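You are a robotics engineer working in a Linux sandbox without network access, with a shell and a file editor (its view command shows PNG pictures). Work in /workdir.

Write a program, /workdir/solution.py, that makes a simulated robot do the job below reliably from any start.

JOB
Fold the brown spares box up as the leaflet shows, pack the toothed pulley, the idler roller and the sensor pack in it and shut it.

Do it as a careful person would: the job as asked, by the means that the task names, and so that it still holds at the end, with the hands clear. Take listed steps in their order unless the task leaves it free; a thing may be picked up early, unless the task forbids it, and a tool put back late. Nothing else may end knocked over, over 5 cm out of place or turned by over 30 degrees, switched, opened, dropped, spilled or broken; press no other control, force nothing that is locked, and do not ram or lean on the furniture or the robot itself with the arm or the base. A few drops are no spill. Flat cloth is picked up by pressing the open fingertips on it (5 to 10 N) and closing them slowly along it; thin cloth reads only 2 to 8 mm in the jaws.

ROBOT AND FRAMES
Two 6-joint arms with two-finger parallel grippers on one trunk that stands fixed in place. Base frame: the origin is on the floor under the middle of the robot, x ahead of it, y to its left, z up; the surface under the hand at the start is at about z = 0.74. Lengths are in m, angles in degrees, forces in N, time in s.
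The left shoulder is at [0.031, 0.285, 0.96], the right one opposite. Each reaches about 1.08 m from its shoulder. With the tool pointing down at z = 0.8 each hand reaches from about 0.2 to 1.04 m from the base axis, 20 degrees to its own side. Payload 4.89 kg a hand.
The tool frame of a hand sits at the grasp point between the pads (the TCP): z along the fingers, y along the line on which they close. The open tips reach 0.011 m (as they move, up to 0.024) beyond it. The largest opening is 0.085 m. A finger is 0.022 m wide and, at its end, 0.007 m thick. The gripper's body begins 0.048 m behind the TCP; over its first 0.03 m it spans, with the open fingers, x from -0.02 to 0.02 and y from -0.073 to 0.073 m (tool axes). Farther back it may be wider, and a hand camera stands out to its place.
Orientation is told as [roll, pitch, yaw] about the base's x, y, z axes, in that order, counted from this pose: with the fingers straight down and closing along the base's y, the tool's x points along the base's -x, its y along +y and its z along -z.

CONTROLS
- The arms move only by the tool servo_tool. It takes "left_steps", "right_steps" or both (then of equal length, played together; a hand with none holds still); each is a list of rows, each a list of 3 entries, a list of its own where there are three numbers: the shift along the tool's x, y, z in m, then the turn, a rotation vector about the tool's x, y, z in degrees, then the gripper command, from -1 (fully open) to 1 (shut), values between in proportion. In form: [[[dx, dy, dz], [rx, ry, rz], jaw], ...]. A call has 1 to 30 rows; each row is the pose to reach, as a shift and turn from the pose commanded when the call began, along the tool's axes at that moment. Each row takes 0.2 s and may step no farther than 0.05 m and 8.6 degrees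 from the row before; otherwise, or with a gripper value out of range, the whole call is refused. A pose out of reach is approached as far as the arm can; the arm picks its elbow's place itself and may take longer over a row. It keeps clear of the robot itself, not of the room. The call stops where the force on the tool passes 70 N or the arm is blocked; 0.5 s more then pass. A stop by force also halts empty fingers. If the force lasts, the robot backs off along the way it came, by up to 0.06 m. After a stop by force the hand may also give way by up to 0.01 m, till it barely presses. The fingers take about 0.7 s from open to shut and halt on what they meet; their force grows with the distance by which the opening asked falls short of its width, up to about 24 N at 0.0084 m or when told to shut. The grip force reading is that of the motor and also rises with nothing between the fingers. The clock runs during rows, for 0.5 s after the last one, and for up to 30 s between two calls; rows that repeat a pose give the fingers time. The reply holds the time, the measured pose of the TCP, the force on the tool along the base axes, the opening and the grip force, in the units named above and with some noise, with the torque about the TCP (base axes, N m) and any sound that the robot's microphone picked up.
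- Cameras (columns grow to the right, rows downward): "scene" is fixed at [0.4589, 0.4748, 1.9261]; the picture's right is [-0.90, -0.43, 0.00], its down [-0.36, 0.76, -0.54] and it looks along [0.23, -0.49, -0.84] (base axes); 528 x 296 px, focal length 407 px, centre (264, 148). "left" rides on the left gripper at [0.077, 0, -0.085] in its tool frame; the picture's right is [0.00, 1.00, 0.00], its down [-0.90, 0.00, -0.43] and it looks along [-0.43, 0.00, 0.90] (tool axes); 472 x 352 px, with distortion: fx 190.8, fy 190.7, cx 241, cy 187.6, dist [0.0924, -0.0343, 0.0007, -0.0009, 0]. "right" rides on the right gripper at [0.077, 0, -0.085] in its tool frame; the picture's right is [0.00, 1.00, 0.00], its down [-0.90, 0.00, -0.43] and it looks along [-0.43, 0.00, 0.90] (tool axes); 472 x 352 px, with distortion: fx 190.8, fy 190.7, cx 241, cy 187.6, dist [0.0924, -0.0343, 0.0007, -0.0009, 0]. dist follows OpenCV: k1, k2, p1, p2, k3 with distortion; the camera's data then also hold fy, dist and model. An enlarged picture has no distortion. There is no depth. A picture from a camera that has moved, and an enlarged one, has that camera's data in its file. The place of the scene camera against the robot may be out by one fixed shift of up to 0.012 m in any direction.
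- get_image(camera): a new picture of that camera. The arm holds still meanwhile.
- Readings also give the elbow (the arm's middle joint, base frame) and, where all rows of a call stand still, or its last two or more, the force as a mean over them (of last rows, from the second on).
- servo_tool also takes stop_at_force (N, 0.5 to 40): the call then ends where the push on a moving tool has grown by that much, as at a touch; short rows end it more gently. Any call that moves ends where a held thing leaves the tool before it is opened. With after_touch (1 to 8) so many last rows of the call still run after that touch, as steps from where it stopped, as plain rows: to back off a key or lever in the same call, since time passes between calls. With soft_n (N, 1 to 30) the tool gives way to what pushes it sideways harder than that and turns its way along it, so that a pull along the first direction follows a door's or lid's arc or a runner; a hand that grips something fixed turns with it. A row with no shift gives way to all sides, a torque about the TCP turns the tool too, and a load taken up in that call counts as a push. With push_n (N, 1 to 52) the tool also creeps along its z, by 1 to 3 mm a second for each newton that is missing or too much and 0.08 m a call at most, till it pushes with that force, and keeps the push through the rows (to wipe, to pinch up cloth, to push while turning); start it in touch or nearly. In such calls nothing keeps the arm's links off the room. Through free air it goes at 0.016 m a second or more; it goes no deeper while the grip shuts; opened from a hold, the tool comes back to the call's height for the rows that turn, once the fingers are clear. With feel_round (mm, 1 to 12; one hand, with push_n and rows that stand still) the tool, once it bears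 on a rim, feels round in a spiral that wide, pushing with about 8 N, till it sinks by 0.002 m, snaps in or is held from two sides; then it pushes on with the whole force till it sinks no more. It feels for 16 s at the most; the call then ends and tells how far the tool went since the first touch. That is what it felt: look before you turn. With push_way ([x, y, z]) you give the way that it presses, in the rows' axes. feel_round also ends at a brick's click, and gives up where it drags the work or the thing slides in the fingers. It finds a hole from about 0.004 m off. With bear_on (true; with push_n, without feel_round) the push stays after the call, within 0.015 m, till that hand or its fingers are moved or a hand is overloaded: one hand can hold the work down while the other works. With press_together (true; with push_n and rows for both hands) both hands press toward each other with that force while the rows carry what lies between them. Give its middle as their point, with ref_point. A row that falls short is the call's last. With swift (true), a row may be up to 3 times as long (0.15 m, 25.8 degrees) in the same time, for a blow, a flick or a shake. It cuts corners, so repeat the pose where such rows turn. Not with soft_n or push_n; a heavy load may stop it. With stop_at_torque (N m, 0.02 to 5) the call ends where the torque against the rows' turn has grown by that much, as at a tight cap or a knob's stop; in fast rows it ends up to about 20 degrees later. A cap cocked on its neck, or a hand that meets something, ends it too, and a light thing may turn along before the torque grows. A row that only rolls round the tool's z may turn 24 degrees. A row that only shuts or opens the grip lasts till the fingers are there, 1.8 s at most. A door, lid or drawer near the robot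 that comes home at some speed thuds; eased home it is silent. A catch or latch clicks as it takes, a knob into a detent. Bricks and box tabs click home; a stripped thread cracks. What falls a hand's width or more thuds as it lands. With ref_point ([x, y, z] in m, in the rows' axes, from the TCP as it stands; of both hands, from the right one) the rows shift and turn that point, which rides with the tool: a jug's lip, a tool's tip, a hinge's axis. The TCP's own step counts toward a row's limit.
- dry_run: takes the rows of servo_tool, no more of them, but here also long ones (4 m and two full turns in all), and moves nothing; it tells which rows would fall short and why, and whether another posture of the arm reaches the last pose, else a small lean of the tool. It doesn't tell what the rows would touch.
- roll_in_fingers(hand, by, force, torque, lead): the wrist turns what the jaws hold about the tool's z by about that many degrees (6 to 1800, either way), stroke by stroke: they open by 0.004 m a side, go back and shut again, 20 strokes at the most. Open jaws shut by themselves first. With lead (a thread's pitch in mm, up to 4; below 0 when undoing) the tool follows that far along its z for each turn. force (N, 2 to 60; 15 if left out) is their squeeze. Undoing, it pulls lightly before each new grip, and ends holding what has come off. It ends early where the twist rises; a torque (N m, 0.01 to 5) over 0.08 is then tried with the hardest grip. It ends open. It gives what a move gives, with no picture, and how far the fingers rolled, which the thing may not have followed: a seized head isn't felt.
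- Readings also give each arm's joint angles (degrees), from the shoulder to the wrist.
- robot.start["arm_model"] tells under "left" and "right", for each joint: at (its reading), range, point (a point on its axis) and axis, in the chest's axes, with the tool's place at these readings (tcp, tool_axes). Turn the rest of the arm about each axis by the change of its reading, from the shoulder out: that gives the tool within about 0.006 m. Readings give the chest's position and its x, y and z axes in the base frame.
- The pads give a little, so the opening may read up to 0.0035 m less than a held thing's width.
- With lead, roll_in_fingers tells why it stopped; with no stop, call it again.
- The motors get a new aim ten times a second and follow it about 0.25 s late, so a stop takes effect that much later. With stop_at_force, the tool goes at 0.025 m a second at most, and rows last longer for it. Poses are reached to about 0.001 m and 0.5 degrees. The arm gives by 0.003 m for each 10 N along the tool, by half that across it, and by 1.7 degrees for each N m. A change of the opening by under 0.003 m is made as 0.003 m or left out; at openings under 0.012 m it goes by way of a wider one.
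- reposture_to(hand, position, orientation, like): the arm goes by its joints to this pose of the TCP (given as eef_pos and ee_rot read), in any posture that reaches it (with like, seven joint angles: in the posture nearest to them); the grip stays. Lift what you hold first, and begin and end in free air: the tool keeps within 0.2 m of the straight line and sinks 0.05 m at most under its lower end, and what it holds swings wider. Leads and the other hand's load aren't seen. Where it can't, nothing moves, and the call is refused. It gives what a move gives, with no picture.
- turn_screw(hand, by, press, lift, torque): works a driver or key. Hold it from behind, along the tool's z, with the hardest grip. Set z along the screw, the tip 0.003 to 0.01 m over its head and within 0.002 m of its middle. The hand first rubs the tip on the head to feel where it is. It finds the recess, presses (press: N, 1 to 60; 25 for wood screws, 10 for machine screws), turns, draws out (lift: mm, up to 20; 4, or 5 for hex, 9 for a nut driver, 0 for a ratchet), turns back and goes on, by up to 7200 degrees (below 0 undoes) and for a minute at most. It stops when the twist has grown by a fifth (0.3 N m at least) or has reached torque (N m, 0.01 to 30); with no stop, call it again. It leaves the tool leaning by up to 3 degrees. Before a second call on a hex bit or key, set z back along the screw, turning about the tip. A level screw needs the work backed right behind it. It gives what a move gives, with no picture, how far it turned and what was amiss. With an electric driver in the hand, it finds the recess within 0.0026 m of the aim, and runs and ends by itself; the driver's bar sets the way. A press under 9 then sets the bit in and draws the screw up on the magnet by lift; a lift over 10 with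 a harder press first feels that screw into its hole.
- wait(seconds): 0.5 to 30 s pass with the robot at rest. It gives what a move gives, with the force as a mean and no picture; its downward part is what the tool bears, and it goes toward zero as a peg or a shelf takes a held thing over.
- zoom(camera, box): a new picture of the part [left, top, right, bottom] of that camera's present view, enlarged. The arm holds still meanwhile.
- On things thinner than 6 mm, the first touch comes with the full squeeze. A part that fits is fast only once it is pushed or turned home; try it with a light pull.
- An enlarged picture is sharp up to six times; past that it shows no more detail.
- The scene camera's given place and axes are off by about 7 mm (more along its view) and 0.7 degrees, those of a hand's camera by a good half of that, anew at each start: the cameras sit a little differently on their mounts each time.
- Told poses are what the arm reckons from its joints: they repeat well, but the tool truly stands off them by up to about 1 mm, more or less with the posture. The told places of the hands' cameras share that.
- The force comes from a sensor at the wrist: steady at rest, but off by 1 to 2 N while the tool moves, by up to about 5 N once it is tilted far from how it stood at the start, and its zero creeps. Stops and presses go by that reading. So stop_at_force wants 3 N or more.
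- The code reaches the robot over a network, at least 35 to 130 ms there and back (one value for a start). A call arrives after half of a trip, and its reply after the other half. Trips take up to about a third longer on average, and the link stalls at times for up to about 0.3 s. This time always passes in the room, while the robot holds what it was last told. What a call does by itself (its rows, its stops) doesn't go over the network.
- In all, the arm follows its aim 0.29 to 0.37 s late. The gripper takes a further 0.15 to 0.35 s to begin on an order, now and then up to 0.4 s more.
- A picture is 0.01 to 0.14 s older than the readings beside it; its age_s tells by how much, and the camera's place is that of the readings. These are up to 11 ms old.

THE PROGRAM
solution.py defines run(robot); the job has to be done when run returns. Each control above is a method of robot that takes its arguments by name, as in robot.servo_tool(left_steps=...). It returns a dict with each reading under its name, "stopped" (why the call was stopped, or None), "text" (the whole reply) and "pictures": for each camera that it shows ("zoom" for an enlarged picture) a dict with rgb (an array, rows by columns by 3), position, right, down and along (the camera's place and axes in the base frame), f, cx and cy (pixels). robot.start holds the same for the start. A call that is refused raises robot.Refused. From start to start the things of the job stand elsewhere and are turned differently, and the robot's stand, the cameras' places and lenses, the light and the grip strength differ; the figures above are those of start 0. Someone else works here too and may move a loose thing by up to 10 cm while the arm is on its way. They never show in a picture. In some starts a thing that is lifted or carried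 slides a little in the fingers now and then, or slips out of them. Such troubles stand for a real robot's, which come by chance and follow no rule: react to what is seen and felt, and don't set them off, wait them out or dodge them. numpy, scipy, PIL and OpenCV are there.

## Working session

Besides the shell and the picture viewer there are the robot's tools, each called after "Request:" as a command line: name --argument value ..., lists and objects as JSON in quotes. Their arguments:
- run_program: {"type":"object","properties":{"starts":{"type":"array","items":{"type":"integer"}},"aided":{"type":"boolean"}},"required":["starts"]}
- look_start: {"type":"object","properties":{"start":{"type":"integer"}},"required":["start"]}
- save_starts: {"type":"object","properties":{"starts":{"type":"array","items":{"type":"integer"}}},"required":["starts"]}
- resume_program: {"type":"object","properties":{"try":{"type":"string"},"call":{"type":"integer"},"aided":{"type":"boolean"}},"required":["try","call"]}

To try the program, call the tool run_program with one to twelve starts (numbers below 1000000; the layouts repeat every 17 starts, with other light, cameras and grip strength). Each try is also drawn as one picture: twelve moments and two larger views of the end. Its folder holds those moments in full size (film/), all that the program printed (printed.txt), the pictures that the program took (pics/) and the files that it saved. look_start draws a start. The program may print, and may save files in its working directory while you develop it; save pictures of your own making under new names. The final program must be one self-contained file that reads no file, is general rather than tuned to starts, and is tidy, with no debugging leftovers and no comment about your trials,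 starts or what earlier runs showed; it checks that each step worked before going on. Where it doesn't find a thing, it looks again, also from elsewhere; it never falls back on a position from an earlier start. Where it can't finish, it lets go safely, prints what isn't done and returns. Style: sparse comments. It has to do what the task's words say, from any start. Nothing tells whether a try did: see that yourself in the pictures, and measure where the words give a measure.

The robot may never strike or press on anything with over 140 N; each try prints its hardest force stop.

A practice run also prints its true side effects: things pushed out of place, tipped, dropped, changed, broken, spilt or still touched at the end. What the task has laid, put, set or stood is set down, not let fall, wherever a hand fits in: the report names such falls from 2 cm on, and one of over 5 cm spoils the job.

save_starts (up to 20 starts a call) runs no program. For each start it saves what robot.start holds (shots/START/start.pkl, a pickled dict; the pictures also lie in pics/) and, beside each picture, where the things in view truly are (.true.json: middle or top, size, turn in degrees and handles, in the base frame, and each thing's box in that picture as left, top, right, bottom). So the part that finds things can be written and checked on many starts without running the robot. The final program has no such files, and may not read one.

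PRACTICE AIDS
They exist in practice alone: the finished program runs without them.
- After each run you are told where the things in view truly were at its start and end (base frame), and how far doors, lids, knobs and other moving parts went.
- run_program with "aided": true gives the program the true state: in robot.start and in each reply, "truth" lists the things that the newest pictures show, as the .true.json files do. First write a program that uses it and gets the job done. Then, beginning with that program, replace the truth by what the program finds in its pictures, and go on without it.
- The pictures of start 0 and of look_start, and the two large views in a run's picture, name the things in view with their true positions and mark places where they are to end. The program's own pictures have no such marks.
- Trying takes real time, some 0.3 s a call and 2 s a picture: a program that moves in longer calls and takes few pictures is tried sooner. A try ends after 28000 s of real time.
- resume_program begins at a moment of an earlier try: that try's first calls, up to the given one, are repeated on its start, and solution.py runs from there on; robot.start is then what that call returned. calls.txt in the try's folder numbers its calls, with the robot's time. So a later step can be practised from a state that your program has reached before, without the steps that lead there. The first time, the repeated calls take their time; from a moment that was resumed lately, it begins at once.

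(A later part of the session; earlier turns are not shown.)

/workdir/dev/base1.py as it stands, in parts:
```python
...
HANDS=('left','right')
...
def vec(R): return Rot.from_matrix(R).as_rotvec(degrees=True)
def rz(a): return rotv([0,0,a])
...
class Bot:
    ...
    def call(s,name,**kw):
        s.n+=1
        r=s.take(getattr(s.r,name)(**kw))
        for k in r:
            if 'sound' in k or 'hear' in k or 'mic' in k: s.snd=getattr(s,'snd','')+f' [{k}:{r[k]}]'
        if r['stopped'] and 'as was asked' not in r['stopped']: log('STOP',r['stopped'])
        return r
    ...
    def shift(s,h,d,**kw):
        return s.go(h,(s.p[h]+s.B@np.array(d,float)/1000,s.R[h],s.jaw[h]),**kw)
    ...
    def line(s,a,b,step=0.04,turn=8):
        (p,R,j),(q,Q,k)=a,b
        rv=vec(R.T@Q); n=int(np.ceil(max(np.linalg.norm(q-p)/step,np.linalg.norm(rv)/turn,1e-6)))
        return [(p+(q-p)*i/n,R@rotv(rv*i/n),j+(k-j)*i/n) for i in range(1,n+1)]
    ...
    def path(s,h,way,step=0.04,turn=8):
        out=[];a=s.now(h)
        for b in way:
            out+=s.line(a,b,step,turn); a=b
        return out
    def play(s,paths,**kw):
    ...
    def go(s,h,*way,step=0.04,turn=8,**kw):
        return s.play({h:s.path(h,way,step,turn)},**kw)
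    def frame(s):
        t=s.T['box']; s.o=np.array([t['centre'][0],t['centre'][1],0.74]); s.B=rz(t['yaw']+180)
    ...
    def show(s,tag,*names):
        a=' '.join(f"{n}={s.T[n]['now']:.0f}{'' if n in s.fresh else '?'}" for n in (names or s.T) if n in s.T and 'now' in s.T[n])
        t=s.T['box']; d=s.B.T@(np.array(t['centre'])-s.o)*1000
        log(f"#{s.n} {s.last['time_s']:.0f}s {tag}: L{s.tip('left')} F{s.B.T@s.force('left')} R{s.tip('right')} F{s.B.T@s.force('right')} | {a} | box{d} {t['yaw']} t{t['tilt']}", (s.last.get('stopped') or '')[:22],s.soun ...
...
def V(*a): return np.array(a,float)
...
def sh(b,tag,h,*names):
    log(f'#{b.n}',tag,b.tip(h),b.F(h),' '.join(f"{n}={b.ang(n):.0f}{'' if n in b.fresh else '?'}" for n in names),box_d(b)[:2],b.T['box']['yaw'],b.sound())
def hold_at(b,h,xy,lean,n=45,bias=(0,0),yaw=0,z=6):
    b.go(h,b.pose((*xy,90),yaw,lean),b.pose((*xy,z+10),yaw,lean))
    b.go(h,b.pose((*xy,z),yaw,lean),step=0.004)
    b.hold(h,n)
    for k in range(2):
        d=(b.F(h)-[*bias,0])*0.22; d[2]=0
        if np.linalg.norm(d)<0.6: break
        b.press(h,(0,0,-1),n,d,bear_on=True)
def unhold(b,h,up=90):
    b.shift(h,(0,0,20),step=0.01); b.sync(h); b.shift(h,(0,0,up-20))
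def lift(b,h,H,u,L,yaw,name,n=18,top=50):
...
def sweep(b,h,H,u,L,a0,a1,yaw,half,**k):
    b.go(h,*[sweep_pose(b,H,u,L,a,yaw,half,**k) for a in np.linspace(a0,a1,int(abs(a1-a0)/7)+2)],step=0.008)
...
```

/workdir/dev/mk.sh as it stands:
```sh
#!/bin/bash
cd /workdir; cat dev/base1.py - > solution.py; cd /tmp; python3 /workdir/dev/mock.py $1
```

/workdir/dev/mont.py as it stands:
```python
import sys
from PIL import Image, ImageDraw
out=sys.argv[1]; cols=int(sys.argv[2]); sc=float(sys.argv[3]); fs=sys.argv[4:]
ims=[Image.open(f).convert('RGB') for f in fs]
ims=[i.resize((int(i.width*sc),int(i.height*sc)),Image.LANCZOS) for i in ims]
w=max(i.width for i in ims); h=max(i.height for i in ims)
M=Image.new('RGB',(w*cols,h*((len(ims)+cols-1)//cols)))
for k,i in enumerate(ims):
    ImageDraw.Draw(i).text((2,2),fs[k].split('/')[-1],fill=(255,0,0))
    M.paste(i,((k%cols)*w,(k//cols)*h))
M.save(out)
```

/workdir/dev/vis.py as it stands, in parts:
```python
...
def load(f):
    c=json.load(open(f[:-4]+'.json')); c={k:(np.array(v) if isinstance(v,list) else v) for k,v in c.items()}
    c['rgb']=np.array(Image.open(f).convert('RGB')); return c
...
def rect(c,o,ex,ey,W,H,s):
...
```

View /tmp/lay.png

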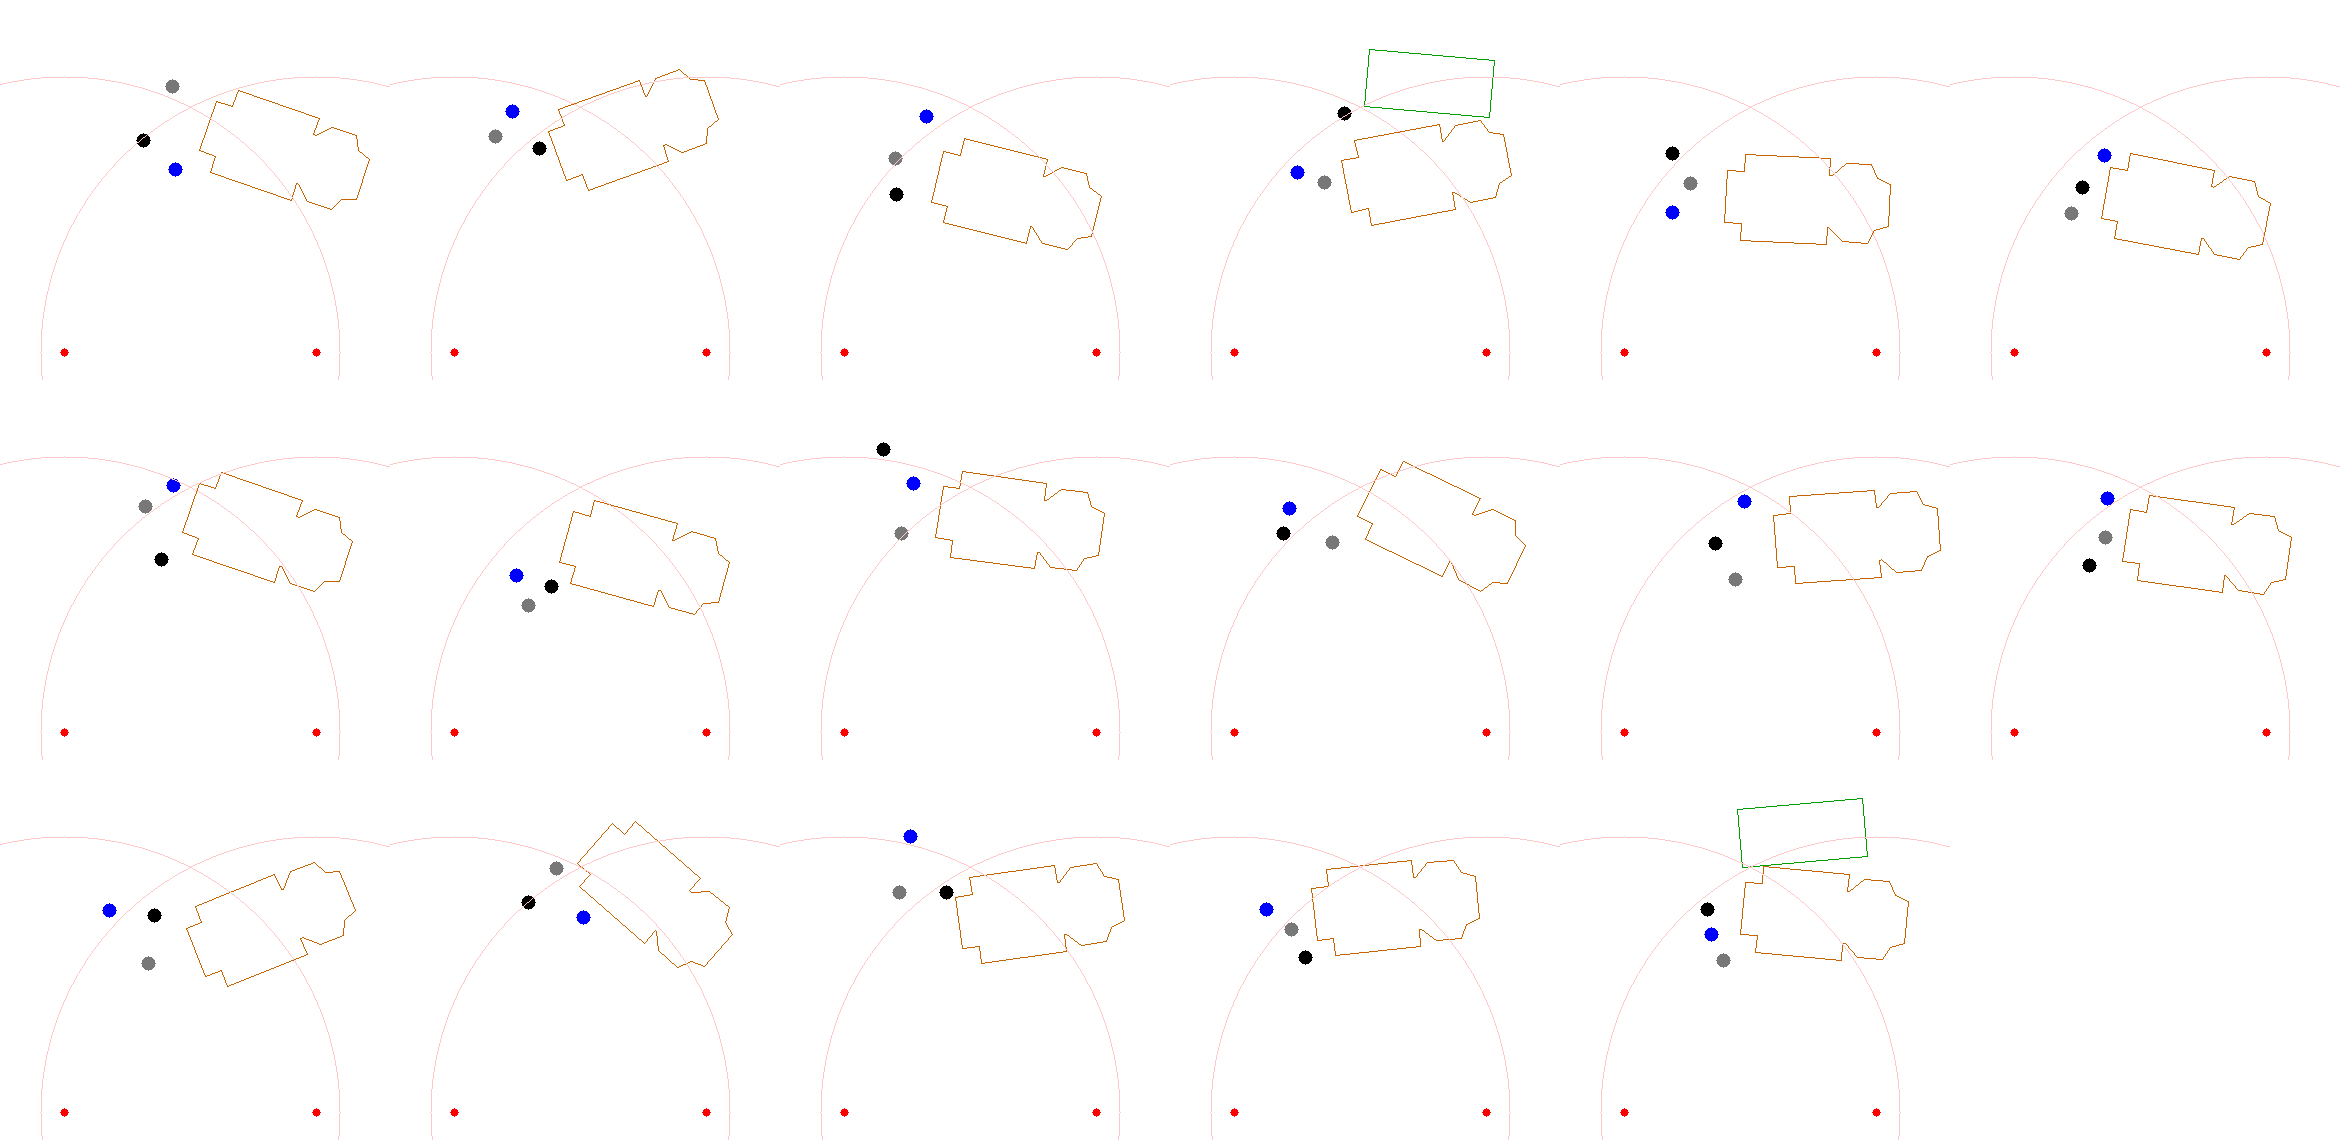

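```bash
cd /workdir; python3 - <<'E'
import pickle,numpy as np
s=pickle.load(open('shots/3/start.pkl','rb'))
print([k for k in s])
for h in ('left','right'):
    m=s['arm_model'][h]
    print(h); 
    for k,v in m.items():
        if isinstance(v,list) and isinstance(v[0],dict):
            for j in v: print('  ',j)
        else: print('  ',k,v)
print(s['chest position'],s['chest axes'])
for i in range(17):
    s=pickle.load(open(f'shots/{i}/start.pkl','rb')); print(i,s['chest position'],s['left_eef_pos'],s['right_eef_pos'],s['left_ee_rot'],s['right_ee_rot'],s['pictures']['scene']['position'])
E
cat dev/mock.py
```

```text
['stopped', 'text', 'time_s', 'left_eef_pos', 'left_ee_rot', 'left_contact_force', 'left_ft_torque', 'left_opening', 'left_grasp_force', 'left_joint angles', 'left_elbow', 'right_eef_pos', 'right_ee_rot', 'right_contact_force', 'right_ft_torque', 'right_opening', 'right_grasp_force', 'right_joint angles', 'right_elbow', 'chest position', 'chest axes', 'pictures', 'arm_model']
left
   at [-4.79, 15.29, 0.0, 81.55, 97.03, 90.14, -4.76]
   range [[-170.0, 170.0], [-95.0, 112.0], [0.0, 0.0], [2.0, 164.0], [-66.0, 273.0], [-170.0, 170.0], [-175.0, 175.0]]
   point [[0.06, 0.42, 0.0], [0.0715, 0.2825, 0.0], [0.0715, 0.2825, 0.0], [0.1722, 0.4224, 0.41], [0.5601, 0.4548, 0.3633], [0.5707, 0.3283, 0.3633], [0.6707, 0.3369, 0.2636]]
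   axis [[0.0, 0.0, -1.0], [-0.0834, 0.9965, 0.0], [0.0, 0.0, 0.0], [-0.0834, 0.9965, 0.0], [0.0834, -0.9965, 0.0], [0.9965, 0.0834, 0.0034], [-0.0032, -0.0027, 1.0]]
   slides [False, False, False, False, False, False, False]
   tcp [0.6711, 0.3373, 0.1216]
   tool_axes [[-1.0, -0.0005, -0.0032], [-0.0005, 1.0, 0.0027], [0.0032, 0.0027, -1.0]]
right
   at [5.8, 17.83, 0.0, 81.44, 99.24, 89.99, 5.83]
   range [[-170.0, 170.0], [-95.0, 112.0], [0.0, 0.0], [2.0, 164.0], [-66.0, 273.0], [-170.0, 170.0], [-175.0, 175.0]]
   point [[0.06, -0.42, 0.0], [0.0461, -0.2827, 0.0], [0.0461, -0.2827, 0.0], [0.1888, -0.3999, 0.4046], [0.5737, -0.3608, 0.3414], [0.5608, -0.2344, 0.3414], [0.6603, -0.2243, 0.2413]]
   axis [[0.0, 0.0, 1.0], [-0.1011, 0.9949, 0.0], [0.0, 0.0, 0.0], [-0.1011, 0.9949, 0.0], [0.1011, -0.9949, 0.0], [-0.9949, -0.1011, 0.0006], [-0.0006, 0.0002, -1.0]]
   slides [False, False, False, False, False, False, False]
   tcp [0.6602, -0.2243, 0.0993]
   tool_axes [[-1.0, 0.0006, 0.0006], [0.0006, 1.0, 0.0002], [-0.0006, 0.0002, -1.0]]
[-0.0001, -0.0, 0.96] [[1.0, 0.0, 0.0], [0.0, 1.0, 0.0], [0.0, 0.0, 1.0]]
0 [0.0001, 0.0, 0.96] [0.5299, 0.1833, 1.0711] [0.5528, -0.3191, 0.9786] [0.0, -0.1, 0.0] [0.0, 0.0, 0.1] [0.4589 0.4748 1.9261]
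1 [-0.0, -0.0001, 0.96] [0.5463, 0.2359, 1.0142] [0.5603, -0.2506, 1.0218] [0.0, -0.1, 0.0] [0.0, -0.1, 0.0] [0.6292 0.8468 1.7731]
2 [0.0002, -0.0001, 0.9601] [0.6276, 0.2765, 0.9771] [0.6657, -0.2395, 1.0453] [0.0, 0.0, 0.0] [0.0, 0.0, -0.1] [ 0.2282 -0.604   1.4435]
3 [-0.0001, -0.0, 0.96] [0.671, 0.3372, 1.0815] [0.6603, -0.2242, 1.0593] [0.2, -0.2, 0.0] [0.0, 0.0, 0.0] [0.2667 0.3604 1.6331]
4 [0.0, -0.0001, 0.9601] [0.6333, 0.2868, 1.0511] [0.525, -0.1954, 1.0498] [0.0, 0.0, 0.0] [0.1, 0.0, 0.1] [ 0.1963 -0.962   1.7382]
5 [-0.0002, 0.0001, 0.9601] [0.5992, 0.2832, 0.9741] [0.6364, -0.226, 0.9942] [0.0, 0.0, 0.0] [0.1, 0.0, -0.1] [ 0.359  -0.7065  1.508 ]
6 [0.0002, -0.0001, 0.96] [0.5394, 0.1528, 1.0343] [0.5542, -0.2494, 1.0351] [0.0, 0.0, 0.0] [0.0, 0.0, 0.0] [ 0.5182 -0.6648  1.5715]
7 [-0.0, 0.0, 0.9601] [0.6378, 0.3482, 1.0356] [0.5857, -0.226, 1.0802] [-0.1, 0.0, -0.1] [0.0, 0.0, 0.0] [ 0.302  -0.7842  1.4041]
8 [0.0001, -0.0001, 0.96] [0.6994, 0.3441, 0.9932] [0.6176, -0.1659, 1.016] [-0.1, 0.0, 0.1] [0.0, 0.0, 0.0] [ 0.3729 -0.7078  1.3857]
9 [0.0002, 0.0001, 0.96] [0.6828, 0.3013, 1.04] [0.5425, -0.278, 1.057] [-0.2, 0.0, 0.1] [0.0, 0.0, 0.0] [0.33   0.3555 1.5704]
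10 [0.0, -0.0001, 0.96] [0.7029, 0.2304, 1.0076] [0.6438, -0.3801, 1.081] [0.0, 0.0, 0.1] [-0.2, -0.1, 0.0] [ 0.5347 -0.9242  1.4859]
11 [0.0, -0.0001, 0.9599] [0.6279, 0.3233, 1.0718] [0.5089, -0.2345, 1.0793] [0.1, 0.1, -0.1] [0.0, 0.0, 0.0] [0.2567 0.2592 1.6131]
12 [-0.0001, 0.0, 0.9601] [0.5195, 0.2091, 1.0657] [0.6309, -0.346, 1.0673] [0.0, 0.1, 0.0] [0.0, 0.0, 0.0] [0.5561 0.6906 1.4014]
13 [-0.0001, -0.0001, 0.9599] [0.6127, 0.1901, 1.0285] [0.6642, -0.3706, 1.0088] [-0.1, 0.0, 0.2] [-0.1, 0.0, 0.1] [ 0.6363 -0.8853  1.3315]
14 [-0.0, 0.0, 0.9601] [0.5694, 0.2527, 1.079] [0.5358, -0.1643, 1.0791] [0.0, 0.0, 0.0] [0.0, 0.0, 0.0] [ 0.239  -1.018   1.5935]
15 [-0.0001, -0.0002, 0.9599] [0.6418, 0.3712, 1.0744] [0.5536, -0.087, 1.0497] [0.0, 0.1, -0.1] [0.1, -0.1, 0.1] [ 0.3266 -0.7191  1.4267]
16 [0.0001, -0.0, 0.9598] [0.5405, 0.1486, 1.0582] [0.7057, -0.3314, 0.9836] [0.0, 0.0, 0.1] [0.0, 0.0, 0.0] [0.033  0.312  1.8509]
"""kinematic stand-in to catch python slips and refused rows: python3 dev/mock.py [start]"""
import sys,pickle,json,runpy,numpy as np,io,contextlib
from scipy.spatial.transform import Rotation as Rot
D=np.diag([-1.,1,-1])
class Refused(Exception): pass
class M:
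    Refused=Refused
    def __init__(s,i):
        s.start=pickle.load(open(f'/workdir/shots/{i}/start.pkl','rb'))
        T={}
        for c in('scene','left','right'):
            for t in json.load(open(f'/workdir/shots/{i}/pics/000_{c}.true.json'))['things']: T[t['name']]=t
        s.start['truth']=list(T.values()); s.s={k:v for k,v in s.start.items()}; s.calls=0
    def servo_tool(s,left_steps=None,right_steps=None,**kw):
        s.calls+=1
        json.dumps([left_steps,right_steps,kw])
        for h,rows in(('left',left_steps),('right',right_steps)):
            if not rows: continue
            assert len(rows)<=30
            q=np.zeros(3);Q=Rot.identity()
            for d,r,j in rows:
                R=Rot.from_rotvec(r,degrees=True)
                if np.linalg.norm(d-q)>0.05 or np.degrees((Q.inv()*R).magnitude())>8.6 or abs(j)>1: raise Refused(f'row {d} {r} {j}')
                q=np.array(d);Q=R
            R=Rot.from_euler('xyz',s.s[h+'_ee_rot'],degrees=True).as_matrix()@D
            s.s[h+'_eef_pos']=list(s.s[h+'_eef_pos']+R@q); s.s[h+'_ee_rot']=list(Rot.from_matrix(R@Q.as_matrix()@D).as_euler('xyz',degrees=True))
            s.s[h+'_opening']=(1-j)*0.0425
        s.s['time_s']+=0.2*len(rows or left_steps)+0.5
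        return {**s.s,'stopped':'touch' if 'stop_at_force' in kw else None}
    def wait(s,seconds): return dict(s.s)
    def dry_run(s,**k): return {'text':'','stopped':None}
    def get_image(s,camera): return {'pictures':s.start['pictures'],'truth':s.start['truth'],'text':'','stopped':None}
    def zoom(s,camera,box): return {'pictures':{'zoom':s.start['pictures'][camera]},'truth':s.start['truth'],'text':'','stopped':None}
m=M(int(sys.argv[1]) if len(sys.argv)>1 else 3)
with contextlib.redirect_stdout(io.StringIO()): runpy.run_path('/workdir/solution.py')['run'](m)
print('mock ok',m.calls,'calls',round(m.s['time_s']),'s')
```

```bash
cd /workdir; python3 - <<'E'
import json,glob,numpy as np,cv2,sys
sys.path.insert(0,'dev'); from vis import *
ims=[]
for s in range(17):
    W,H,sc=400,300,0.004
    o=np.array([1.35,0.8,0.74]); ex=np.array([0,-1.,0]); ey=np.array([-1.,0,0])
    c=load(f'shots/{s}/pics/000_scene.png'); im,m=rect(c,o,ex,ey,W,H,sc); im=(im*m[...,None]).astype(np.uint8).copy()
    def px(p): return (int((0.8-p[1])/sc),int((1.35-p[0])/sc))
    for y in (0.42,-0.42): cv2.circle(im,px((0.06,y)),int(0.92/sc),(255,0,0),1)
    for x in (0.3,0.4,0.5,0.6): cv2.line(im,px((x,0.8)),px((x,0.74)),(255,255,0),1)
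    cv2.putText(im,str(s),(5,20),0,0.7,(255,255,0),2)
    ims.append(im)
ims+= [ims[0]*0]*3
cv2.imwrite('/tmp/lay.png',np.vstack([np.hstack(ims[i*5:i*5+5]) for i in range(4)])[...,::-1])
E
```

```text
(no output)
```

View /tmp/lay.png

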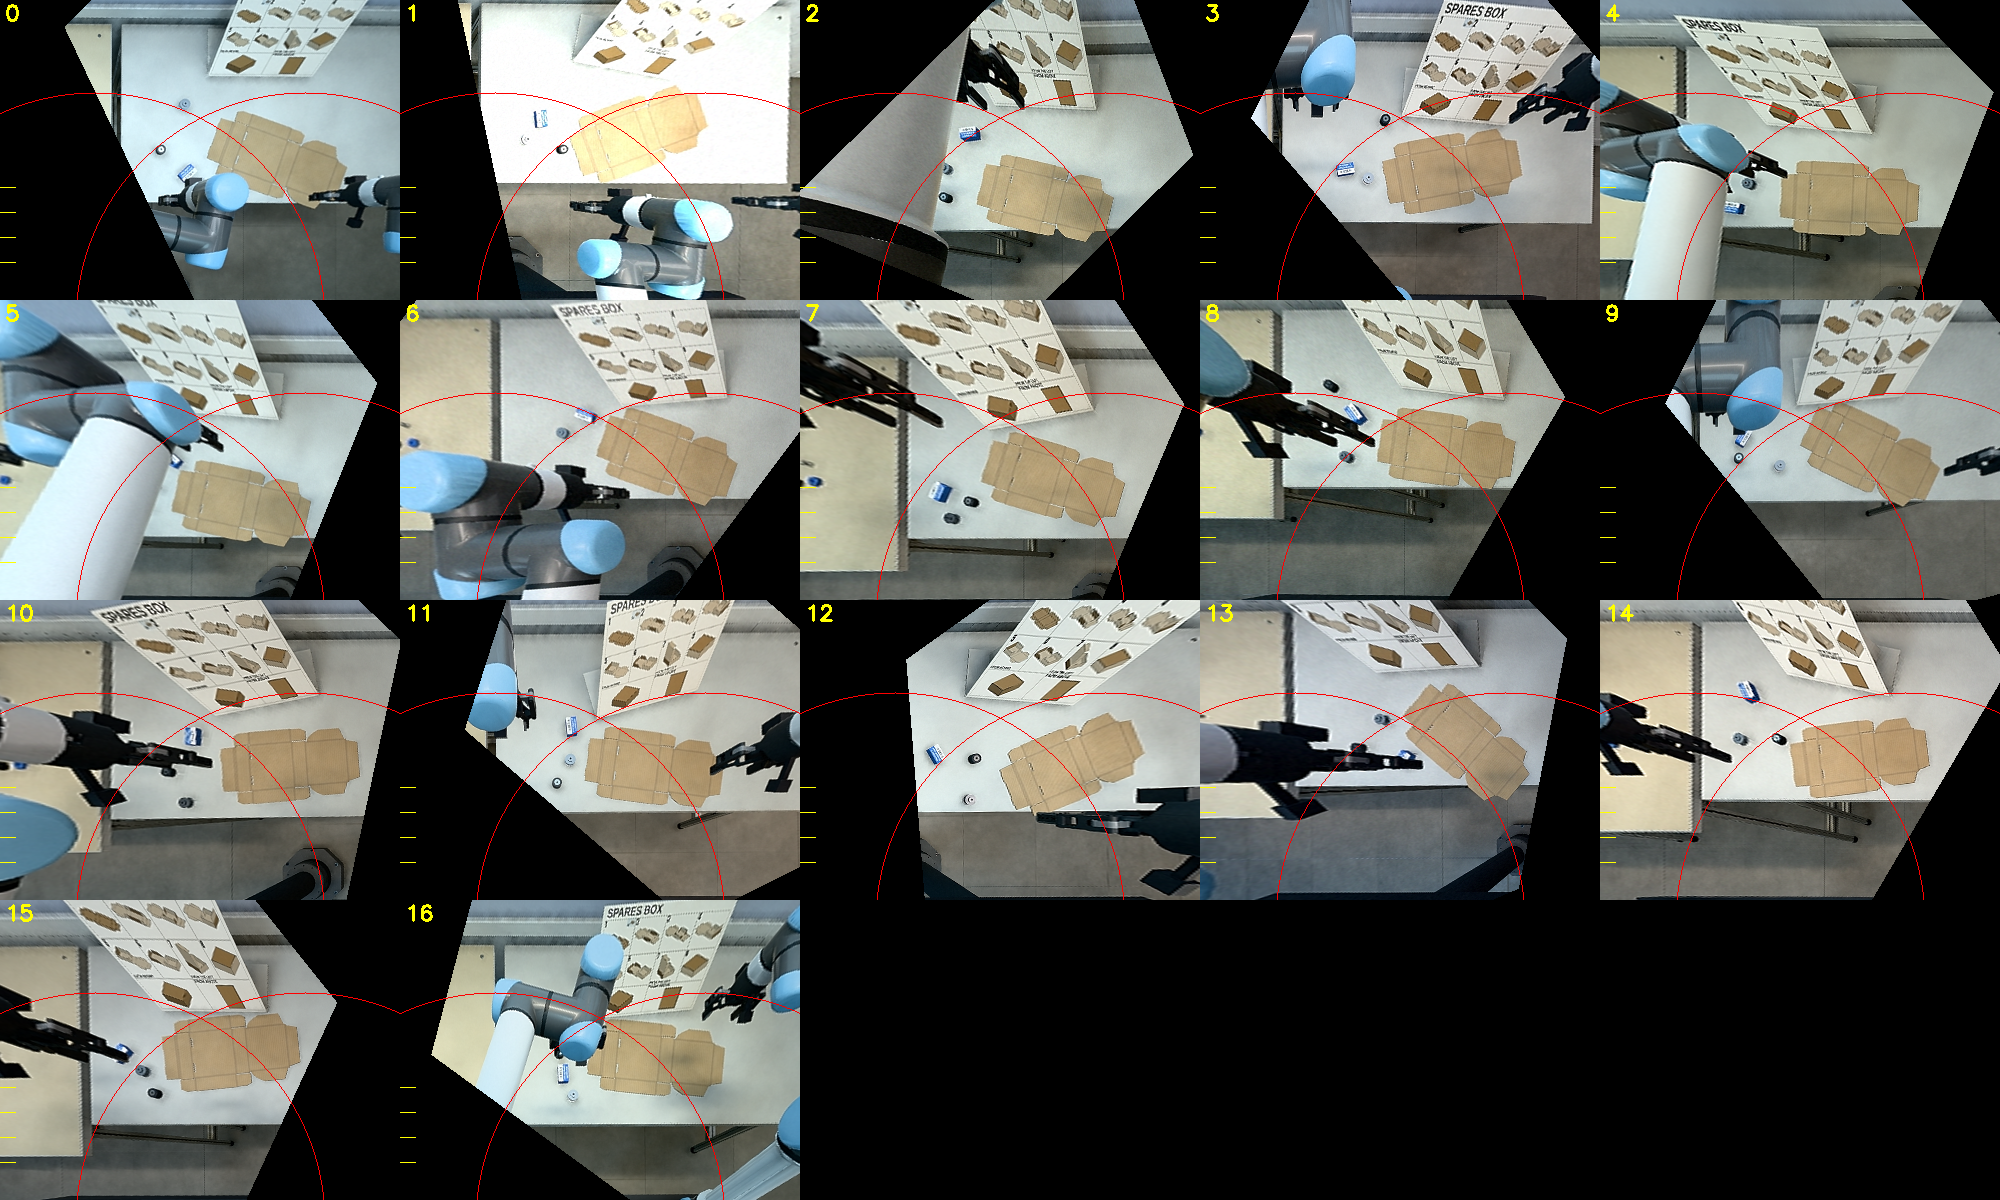

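```bash
cd /workdir; python3 - <<'E'
import json,glob,numpy as np,cv2,sys
sys.path.insert(0,'dev'); from vis import *
import os
o=np.array([0.65,-0.151,0.7428]); a=np.radians(11); X=np.array([np.cos(a),np.sin(a),0]); Y=np.array([-np.sin(a),np.cos(a),0])
for f in sorted(glob.glob('runs/003_start3/pics/*.png')):
    c=load(f); 
    im,m=rect(c,o+X*0.16+Y*0.22,-Y,-X,600,320,0.001)
    print(os.path.basename(f),c['position'].round(2),round(float(c['f'])),c['rgb'].shape,m.mean().round(2), m[:,350:].mean().round(2))
E
```

```text
000_left.png [0.59 0.34 1.17] 191 (352, 472, 3) 0.36 0.04
000_right.png [ 0.58 -0.22  1.14] 191 (352, 472, 3) 1.0 1.0
000_scene.png [0.27 0.36 1.63] 360 (296, 528, 3) 1.0 1.0
003_right.png [ 0.65 -0.23  1.06] 191 (352, 472, 3) 0.26 0.37
004_zoom.png [ 0.65 -0.23  1.06] 1029 (351, 472, 3) 0.02 0.04
005_zoom.png [ 0.65 -0.23  1.06] 1017 (351, 472, 3) 0.0 0.01
006_zoom.png [ 0.65 -0.23  1.06] 1024 (351, 472, 3) 0.0 0.0
007_zoom.png [ 0.65 -0.23  1.06] 1028 (351, 472, 3) 0.0 0.0
008_zoom.png [ 0.65 -0.23  1.06] 1012 (351, 472, 3) 0.0 0.0
009_zoom.png [ 0.65 -0.23  1.06] 1009 (351, 472, 3) 0.0 0.0
010_zoom.png [ 0.65 -0.23  1.06] 1008 (351, 472, 3) 0.0 0.0
011_zoom.png [ 0.65 -0.23  1.06] 1016 (351, 472, 3) 0.0 0.0
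012_zoom.png [ 0.65 -0.23  1.06] 1011 (351, 472, 3) 0.0 0.0
013_zoom.png [ 0.65 -0.23  1.06] 1007 (351, 472, 3) 0.0 0.0
014_zoom.png [ 0.65 -0.23  1.06] 1006 (351, 472, 3) 0.0 0.0
015_zoom.png [ 0.65 -0.23  1.06] 1015 (351, 472, 3) 0.0 0.0
018_right.png [ 0.67 -0.21  1.11] 191 (352, 472, 3) 1.0 1.0
019_zoom.png [ 0.67 -0.21  1.11] 1029 (351, 472, 3) 0.06 0.15
020_zoom.png [ 0.67 -0.21  1.11] 1027 (351, 472, 3) 0.06 0.1
021_zoom.png [ 0.67 -0.21  1.11] 1014 (351, 472, 3) 0.06 0.0
022_zoom.png [ 0.67 -0.21  1.11] 1025 (351, 472, 3) 0.06 0.0
023_zoom.png [ 0.67 -0.21  1.11] 1044 (351, 472, 3) 0.01 0.0
024_zoom.png [ 0.67 -0.21  1.11] 1023 (351, 472, 3) 0.1 0.24
025_zoom.png [ 0.67 -0.21  1.11] 1004 (351, 472, 3) 0.11 0.19
026_zoom.png [ 0.67 -0.21  1.11] 1006 (351, 472, 3) 0.11 0.0
027_zoom.png [ 0.67 -0.21  1.11] 1012 (351, 472, 3) 0.11 0.0
028_zoom.png [ 0.67 -0.21  1.11] 1038 (351, 472, 3) 0.02 0.0
029_zoom.png [ 0.67 -0.21  1.11] 1025 (351, 472, 3) 0.1 0.24
030_zoom.png [ 0.67 -0.21  1.11] 1010 (351, 472, 3) 0.11 0.19
031_zoom.png [ 0.67 -0.21  1.11] 1009 (351, 472, 3) 0.11 0.0
032_zoom.png [ 0.67 -0.21  1.11] 1015 (351, 472, 3) 0.11 0.0
033_zoom.png [ 0.67 -0.21  1.11] 1039 (351, 472, 3) 0.02 0.0
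```

```bash
cd /workdir; python3 - <<'E'
import json,glob,numpy as np,cv2,sys
sys.path.insert(0,'dev'); from vis import *
o=np.array([0.65,-0.151,0.7428]); a=np.radians(11); X=np.array([np.cos(a),np.sin(a),0]); Y=np.array([-np.sin(a),np.cos(a),0])
s=0.0004; W,H=1480,820
acc=np.zeros((H,W,3)); wt=np.zeros((H,W))+1e-6
for f in sorted(glob.glob('runs/003_start3/pics/0[123][0-9]_*.png')):
    n=int(f.split('/')[-1][:3])
    if n<18: continue
    c=load(f); im,m=rect(c,o+X*0.164+Y*0.222,-Y,-X,W,H,s); w=m*(1 if 'zoom' in f else 0.01)
    acc+=im*w[...,None]; wt+=w
im=(acc/wt[...,None]).astype(np.uint8).copy()
for y in range(-350,221,50): u=int((222-y)/0.4); cv2.line(im,(u,0),(u,12),(255,0,0),1); cv2.putText(im,str(y),(u-15,26),0,0.45,(255,0,0),1)
for x in range(-150,151,50): v=int((164-x)/0.4); cv2.line(im,(0,v),(12,v),(255,0,0),1); cv2.putText(im,str(x),(14,v+4),0,0.45,(255,0,0),1)
cv2.imwrite('/tmp/a.png',im[...,::-1])
E
python3 dev/mont.py /tmp/m.png 4 0.8 runs/003_start3/pics/00[89]_zoom.png runs/003_start3/pics/01[0-5]_zoom.png
```

```text
(no output)
```

View /tmp/a.png

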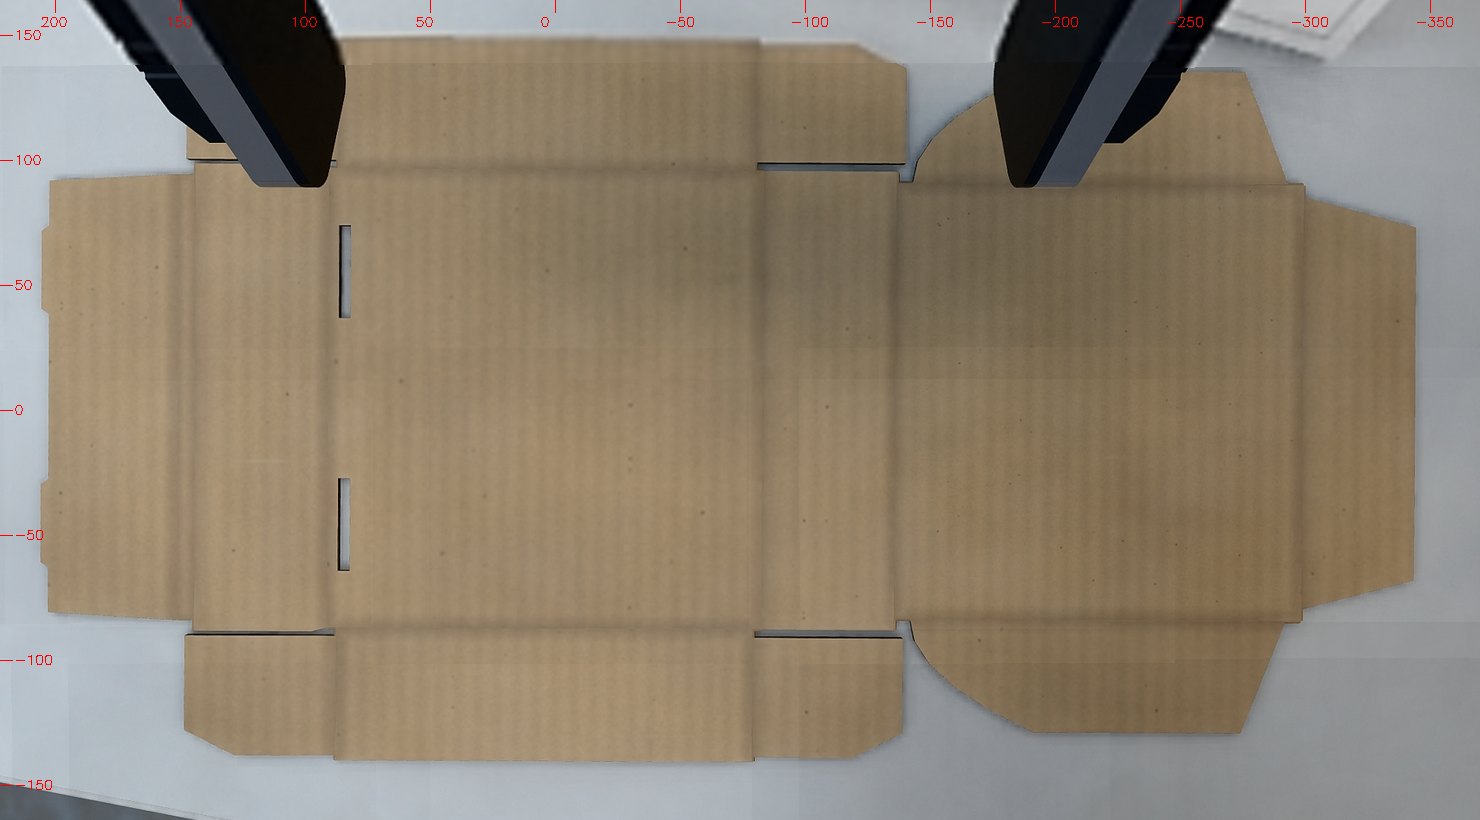

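View /tmp/m.png

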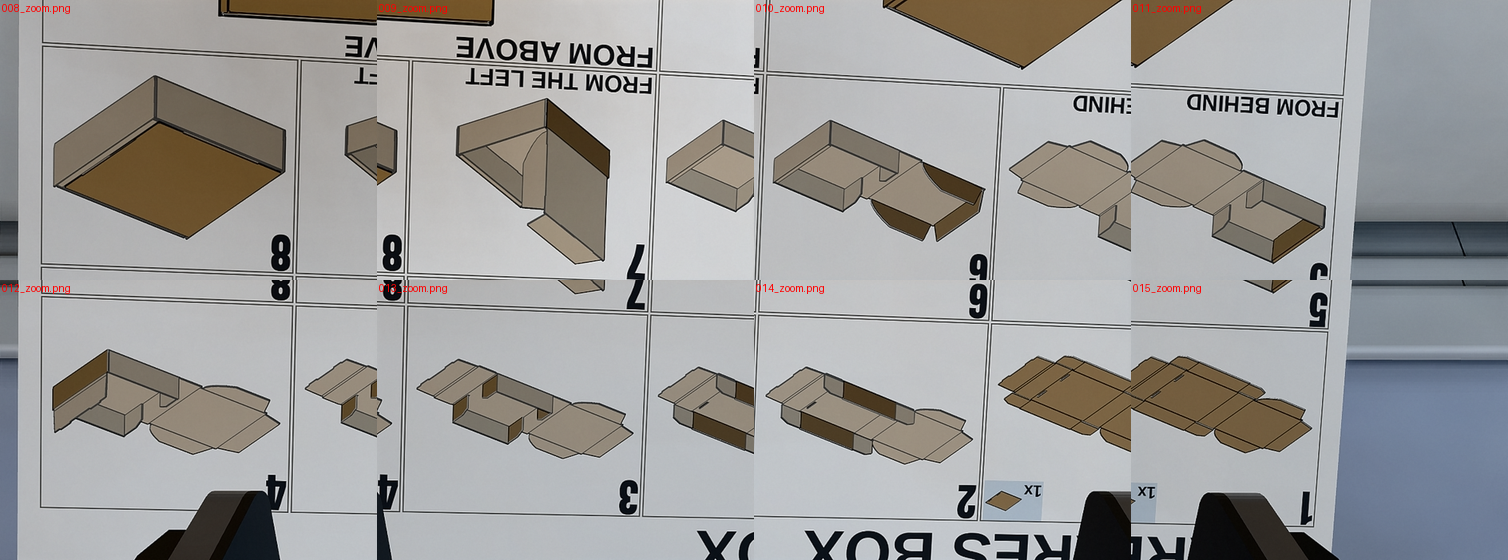

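```bash
cd /workdir
dev/mk.sh <<'E'
def run(robot):
    b=Bot(robot); b.call('get_image',camera='right'); b.frame(); P=b.pose
    G={'left':((0,30),(0,15)),'right':((0,-230),(0,-10))}
    def both(z,**k): return b.play({h:b.path(h,[P((*G[h][0],z),0,G[h][1])],**k) for h in HANDS})
    both(100); both(10); both(0.3,step=0.003); b.show('pressed','LID')
    o0,B0=b.o.copy(),b.B.copy(); o1=V(0.58,-0.12,0.74); a=-vec(B0)[2]
    W={h:[] for h in HANDS}
    for t in np.linspace(0,1,16)[1:]:
        b.o=o0+(o1-o0)*t; b.B=rz(a*t)@B0
        for h in HANDS: W[h].append(P((*G[h][0],0.3),0,G[h][1]))
    b.play(W); b.show('dragged','LID'); both(100); b.show('up','LID')
    b.go('right',P((0,-270,160),90,(0,0),-1)); b.call('get_image',camera='right')
    for sx,name in ((-1,'RW'),(1,'LW')):
        b.frame()
        hold_at(b,'left',(-sx*35,-190),(-sx*10,20),bias=(-sx*5,0)); sh(b,'hold','left')
        H,u=(sx*87,-258),(sx,0)
        lift(b,'right',H,u,44,90,name)
        b.frame()
        b.go('right',P((sx*152,-258,90)),P((sx*152,-258,8)))
        b.call('get_image',camera='right')
        sweep(b,'right',H,u,44,18,165,0,11); b.call('wait',seconds=6); sh(b,'top','right',name,'LID','BW')
        sweep(b,'right',H,u,44,165,75,0,11); sh(b,'rel','right',name)
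        b.shift('right',(0,0,70)); b.go('right',P((0,-330,160)))
        unhold(b,'left')
    b.call('get_image',camera='right'); b.frame()
    hold_at(b,'left',(0,-175),(0,20),bias=(0,-5)); sh(b,'hold','left')
    H,u=(0,-302.7),(0,-1)
    lift(b,'right',H,u,44.3,0,'FL'); b.frame()
    b.go('right',P((0,-365,90)),P((0,-365,8)))
    sweep(b,'right',H,u,44.3,18,108,0,7); b.call('wait',seconds=2); sh(b,'top','right','FL','LW','RW')
    sweep(b,'right',H,u,44.3,108,45,0,7); b.shift('right',(0,-10,70)); b.call('get_image',camera='right'); sh(b,'rel','right','FL','LW','RW')
    unhold(b,'left',120); b.frame(); hold_at(b,'left',(0,25),(0,15),n=20)
    b.call('get_image',camera='right'); b.call('wait',seconds=0.5); b.show('end')
E
```

```text
mock ok 77 calls 128 s
```

Request:
resume_program --try "035_start3" --call 169 --aided true

```text
start 3: the program ran to its end; ended at 517 s after 92 calls; force stops 0; side effects: spares box is still touched; spares box roll is still touched; picture: runs/036_start3/film.png
truly, at the start (base frame, m): brown spares box middle [0.65, -0.151, 0.741], turned -169.0 degrees; toothed pulley middle [0.625, 0.118, 0.75], turned -167.0 degrees; brown spares box inside top [0.65, -0.153, 0.743], turned -169.0 degrees; idler roller middle [0.855, 0.053, 0.75], turned 4.0 degrees; sensor pack middle [0.659, 0.209, 0.75], turned -80.0 degrees; brown spares box back wall middle [0.671, -0.262, 0.741], turned to -0.0 degrees (shut 90.0, open 0.0); brown spares box right back ear middle [0.555, -0.284, 0.741], turned to 0.0 degrees (shut 90.0, open 0.0); brown spares box left back ear middle [0.787, -0.24, 0.741], turned to 0.0 degrees (shut 90.0, open 0.0); brown spares box right side middle [0.534, -0.173, 0.741], turned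 to 0.0 degrees (shut 90.0, open 0.0); brown spares box left side middle [0.766, -0.129, 0.741], turned to 0.0 degrees (shut 90.0, open 0.0); brown spares box lid middle [0.691, -0.368, 0.741], turned to 0.0 degrees (shut 90.0, open 0.0); brown spares box right lid wing middle [0.586, -0.392, 0.741], turned to 0.0 degrees (shut 90.0, open 0.0); brown spares box front wall middle [0.629, -0.04, 0.741], turned to -0.0 degrees (shut 90.0, open 0.0); brown spares box left lid wing middle [0.797, -0.352, 0.741], turned to 0.0 degrees (shut 90.0, open 0.0); leaflet middle [0.955, -0.231, 0.873], turned -95.0 degrees; brown spares box wall top middle [0.623, -0.01, 0.741], turned to -0.0 degrees (shut 90.0, open 0.0)
truly, at the end (base frame, m): brown spares box middle [0.58, -0.109, 0.742], turned -176.0 degrees; toothed pulley middle [0.625, 0.118, 0.75], turned -167.0 degrees; brown spares box inside top [0.58, -0.11, 0.743], turned -176.0 degrees; idler roller middle [0.855, 0.053, 0.75], turned 4.0 degrees; sensor pack middle [0.659, 0.209, 0.75], turned -80.0 degrees; brown spares box inner wall middle [0.575, -0.029, 0.768], turned to 84.5 degrees (shut 90.0, open 0.0); brown spares box front wall middle [0.575, -0.022, 0.768], turned to 89.5 degrees (shut 90.0, open 0.0); brown spares box wall top middle [0.575, -0.025, 0.794], turned to 94.7 degrees (shut 90.0, open 0.0); brown spares box right front ear middle [0.513, -0.029, 0.768], turned to 89.6 degrees (shut 90.0, open 0.0); brown spares box left side middle [0.672, -0.103, 0.768], turned to 89.8 degrees (shut 90.0, open 0.0); brown spares box right side middle [0.489, -0.115, 0.768], turned to 89.8 degrees (shut 90.0, open 0.0); brown spares box lid flap middle [0.601, -0.422, 0.761], turned to 60.7 degrees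 (shut 90.0, open 0.0); brown spares box left back ear middle [0.648, -0.189, 0.769], turned to 86.4 degrees (shut 90.0, open 0.0); brown spares box right back ear middle [0.524, -0.199, 0.769], turned to 84.0 degrees (shut 90.0, open 0.0); brown spares box back wall middle [0.588, -0.222, 0.742], turned to -0.4 degrees (shut 90.0, open 0.0); brown spares box lid middle [0.595, -0.33, 0.742], turned to 0.0 degrees (shut 90.0, open 0.0)
truly, parts that move: brown spares box back wall turns from 90 (shut) to 0 (open) degrees: -0 at the start, -4.7 to 0.2 on the way, -0.4 at the end; brown spares box right back ear turns from 90 (shut) to 0 (open) degrees: 0 at the start, 0 to 84.2 on the way, 84 at the end; brown spares box left back ear turns from 90 (shut) to 0 (open) degrees: 0 at the start, 0 to 86.6 on the way, 86.4 at the end; brown spares box right side turns from 90 (shut) to 0 (open) degrees: 0 at the start, 0 to 89.9 on the way, 89.8 at the end; brown spares box left side turns from 90 (shut) to 0 (open) degrees: 0 at the start, 0 to 89.9 on the way, 89.8 at the end; brown spares box lid turns from 90 (shut) to 0 (open) degrees: 0 at the start, -0.3 to 3.5 on the way, 0 at the end; brown spares box right lid wing turns from 90 (shut) to 0 (open) degrees: 0 at the start, 0 to 164.4 on the way, 97.2 at the end; brown spares box front wall turns from 90 (shut) to 0 (open) degrees: -0 at the start, -0 to 90.5 on the way, 89.5 at the end
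```

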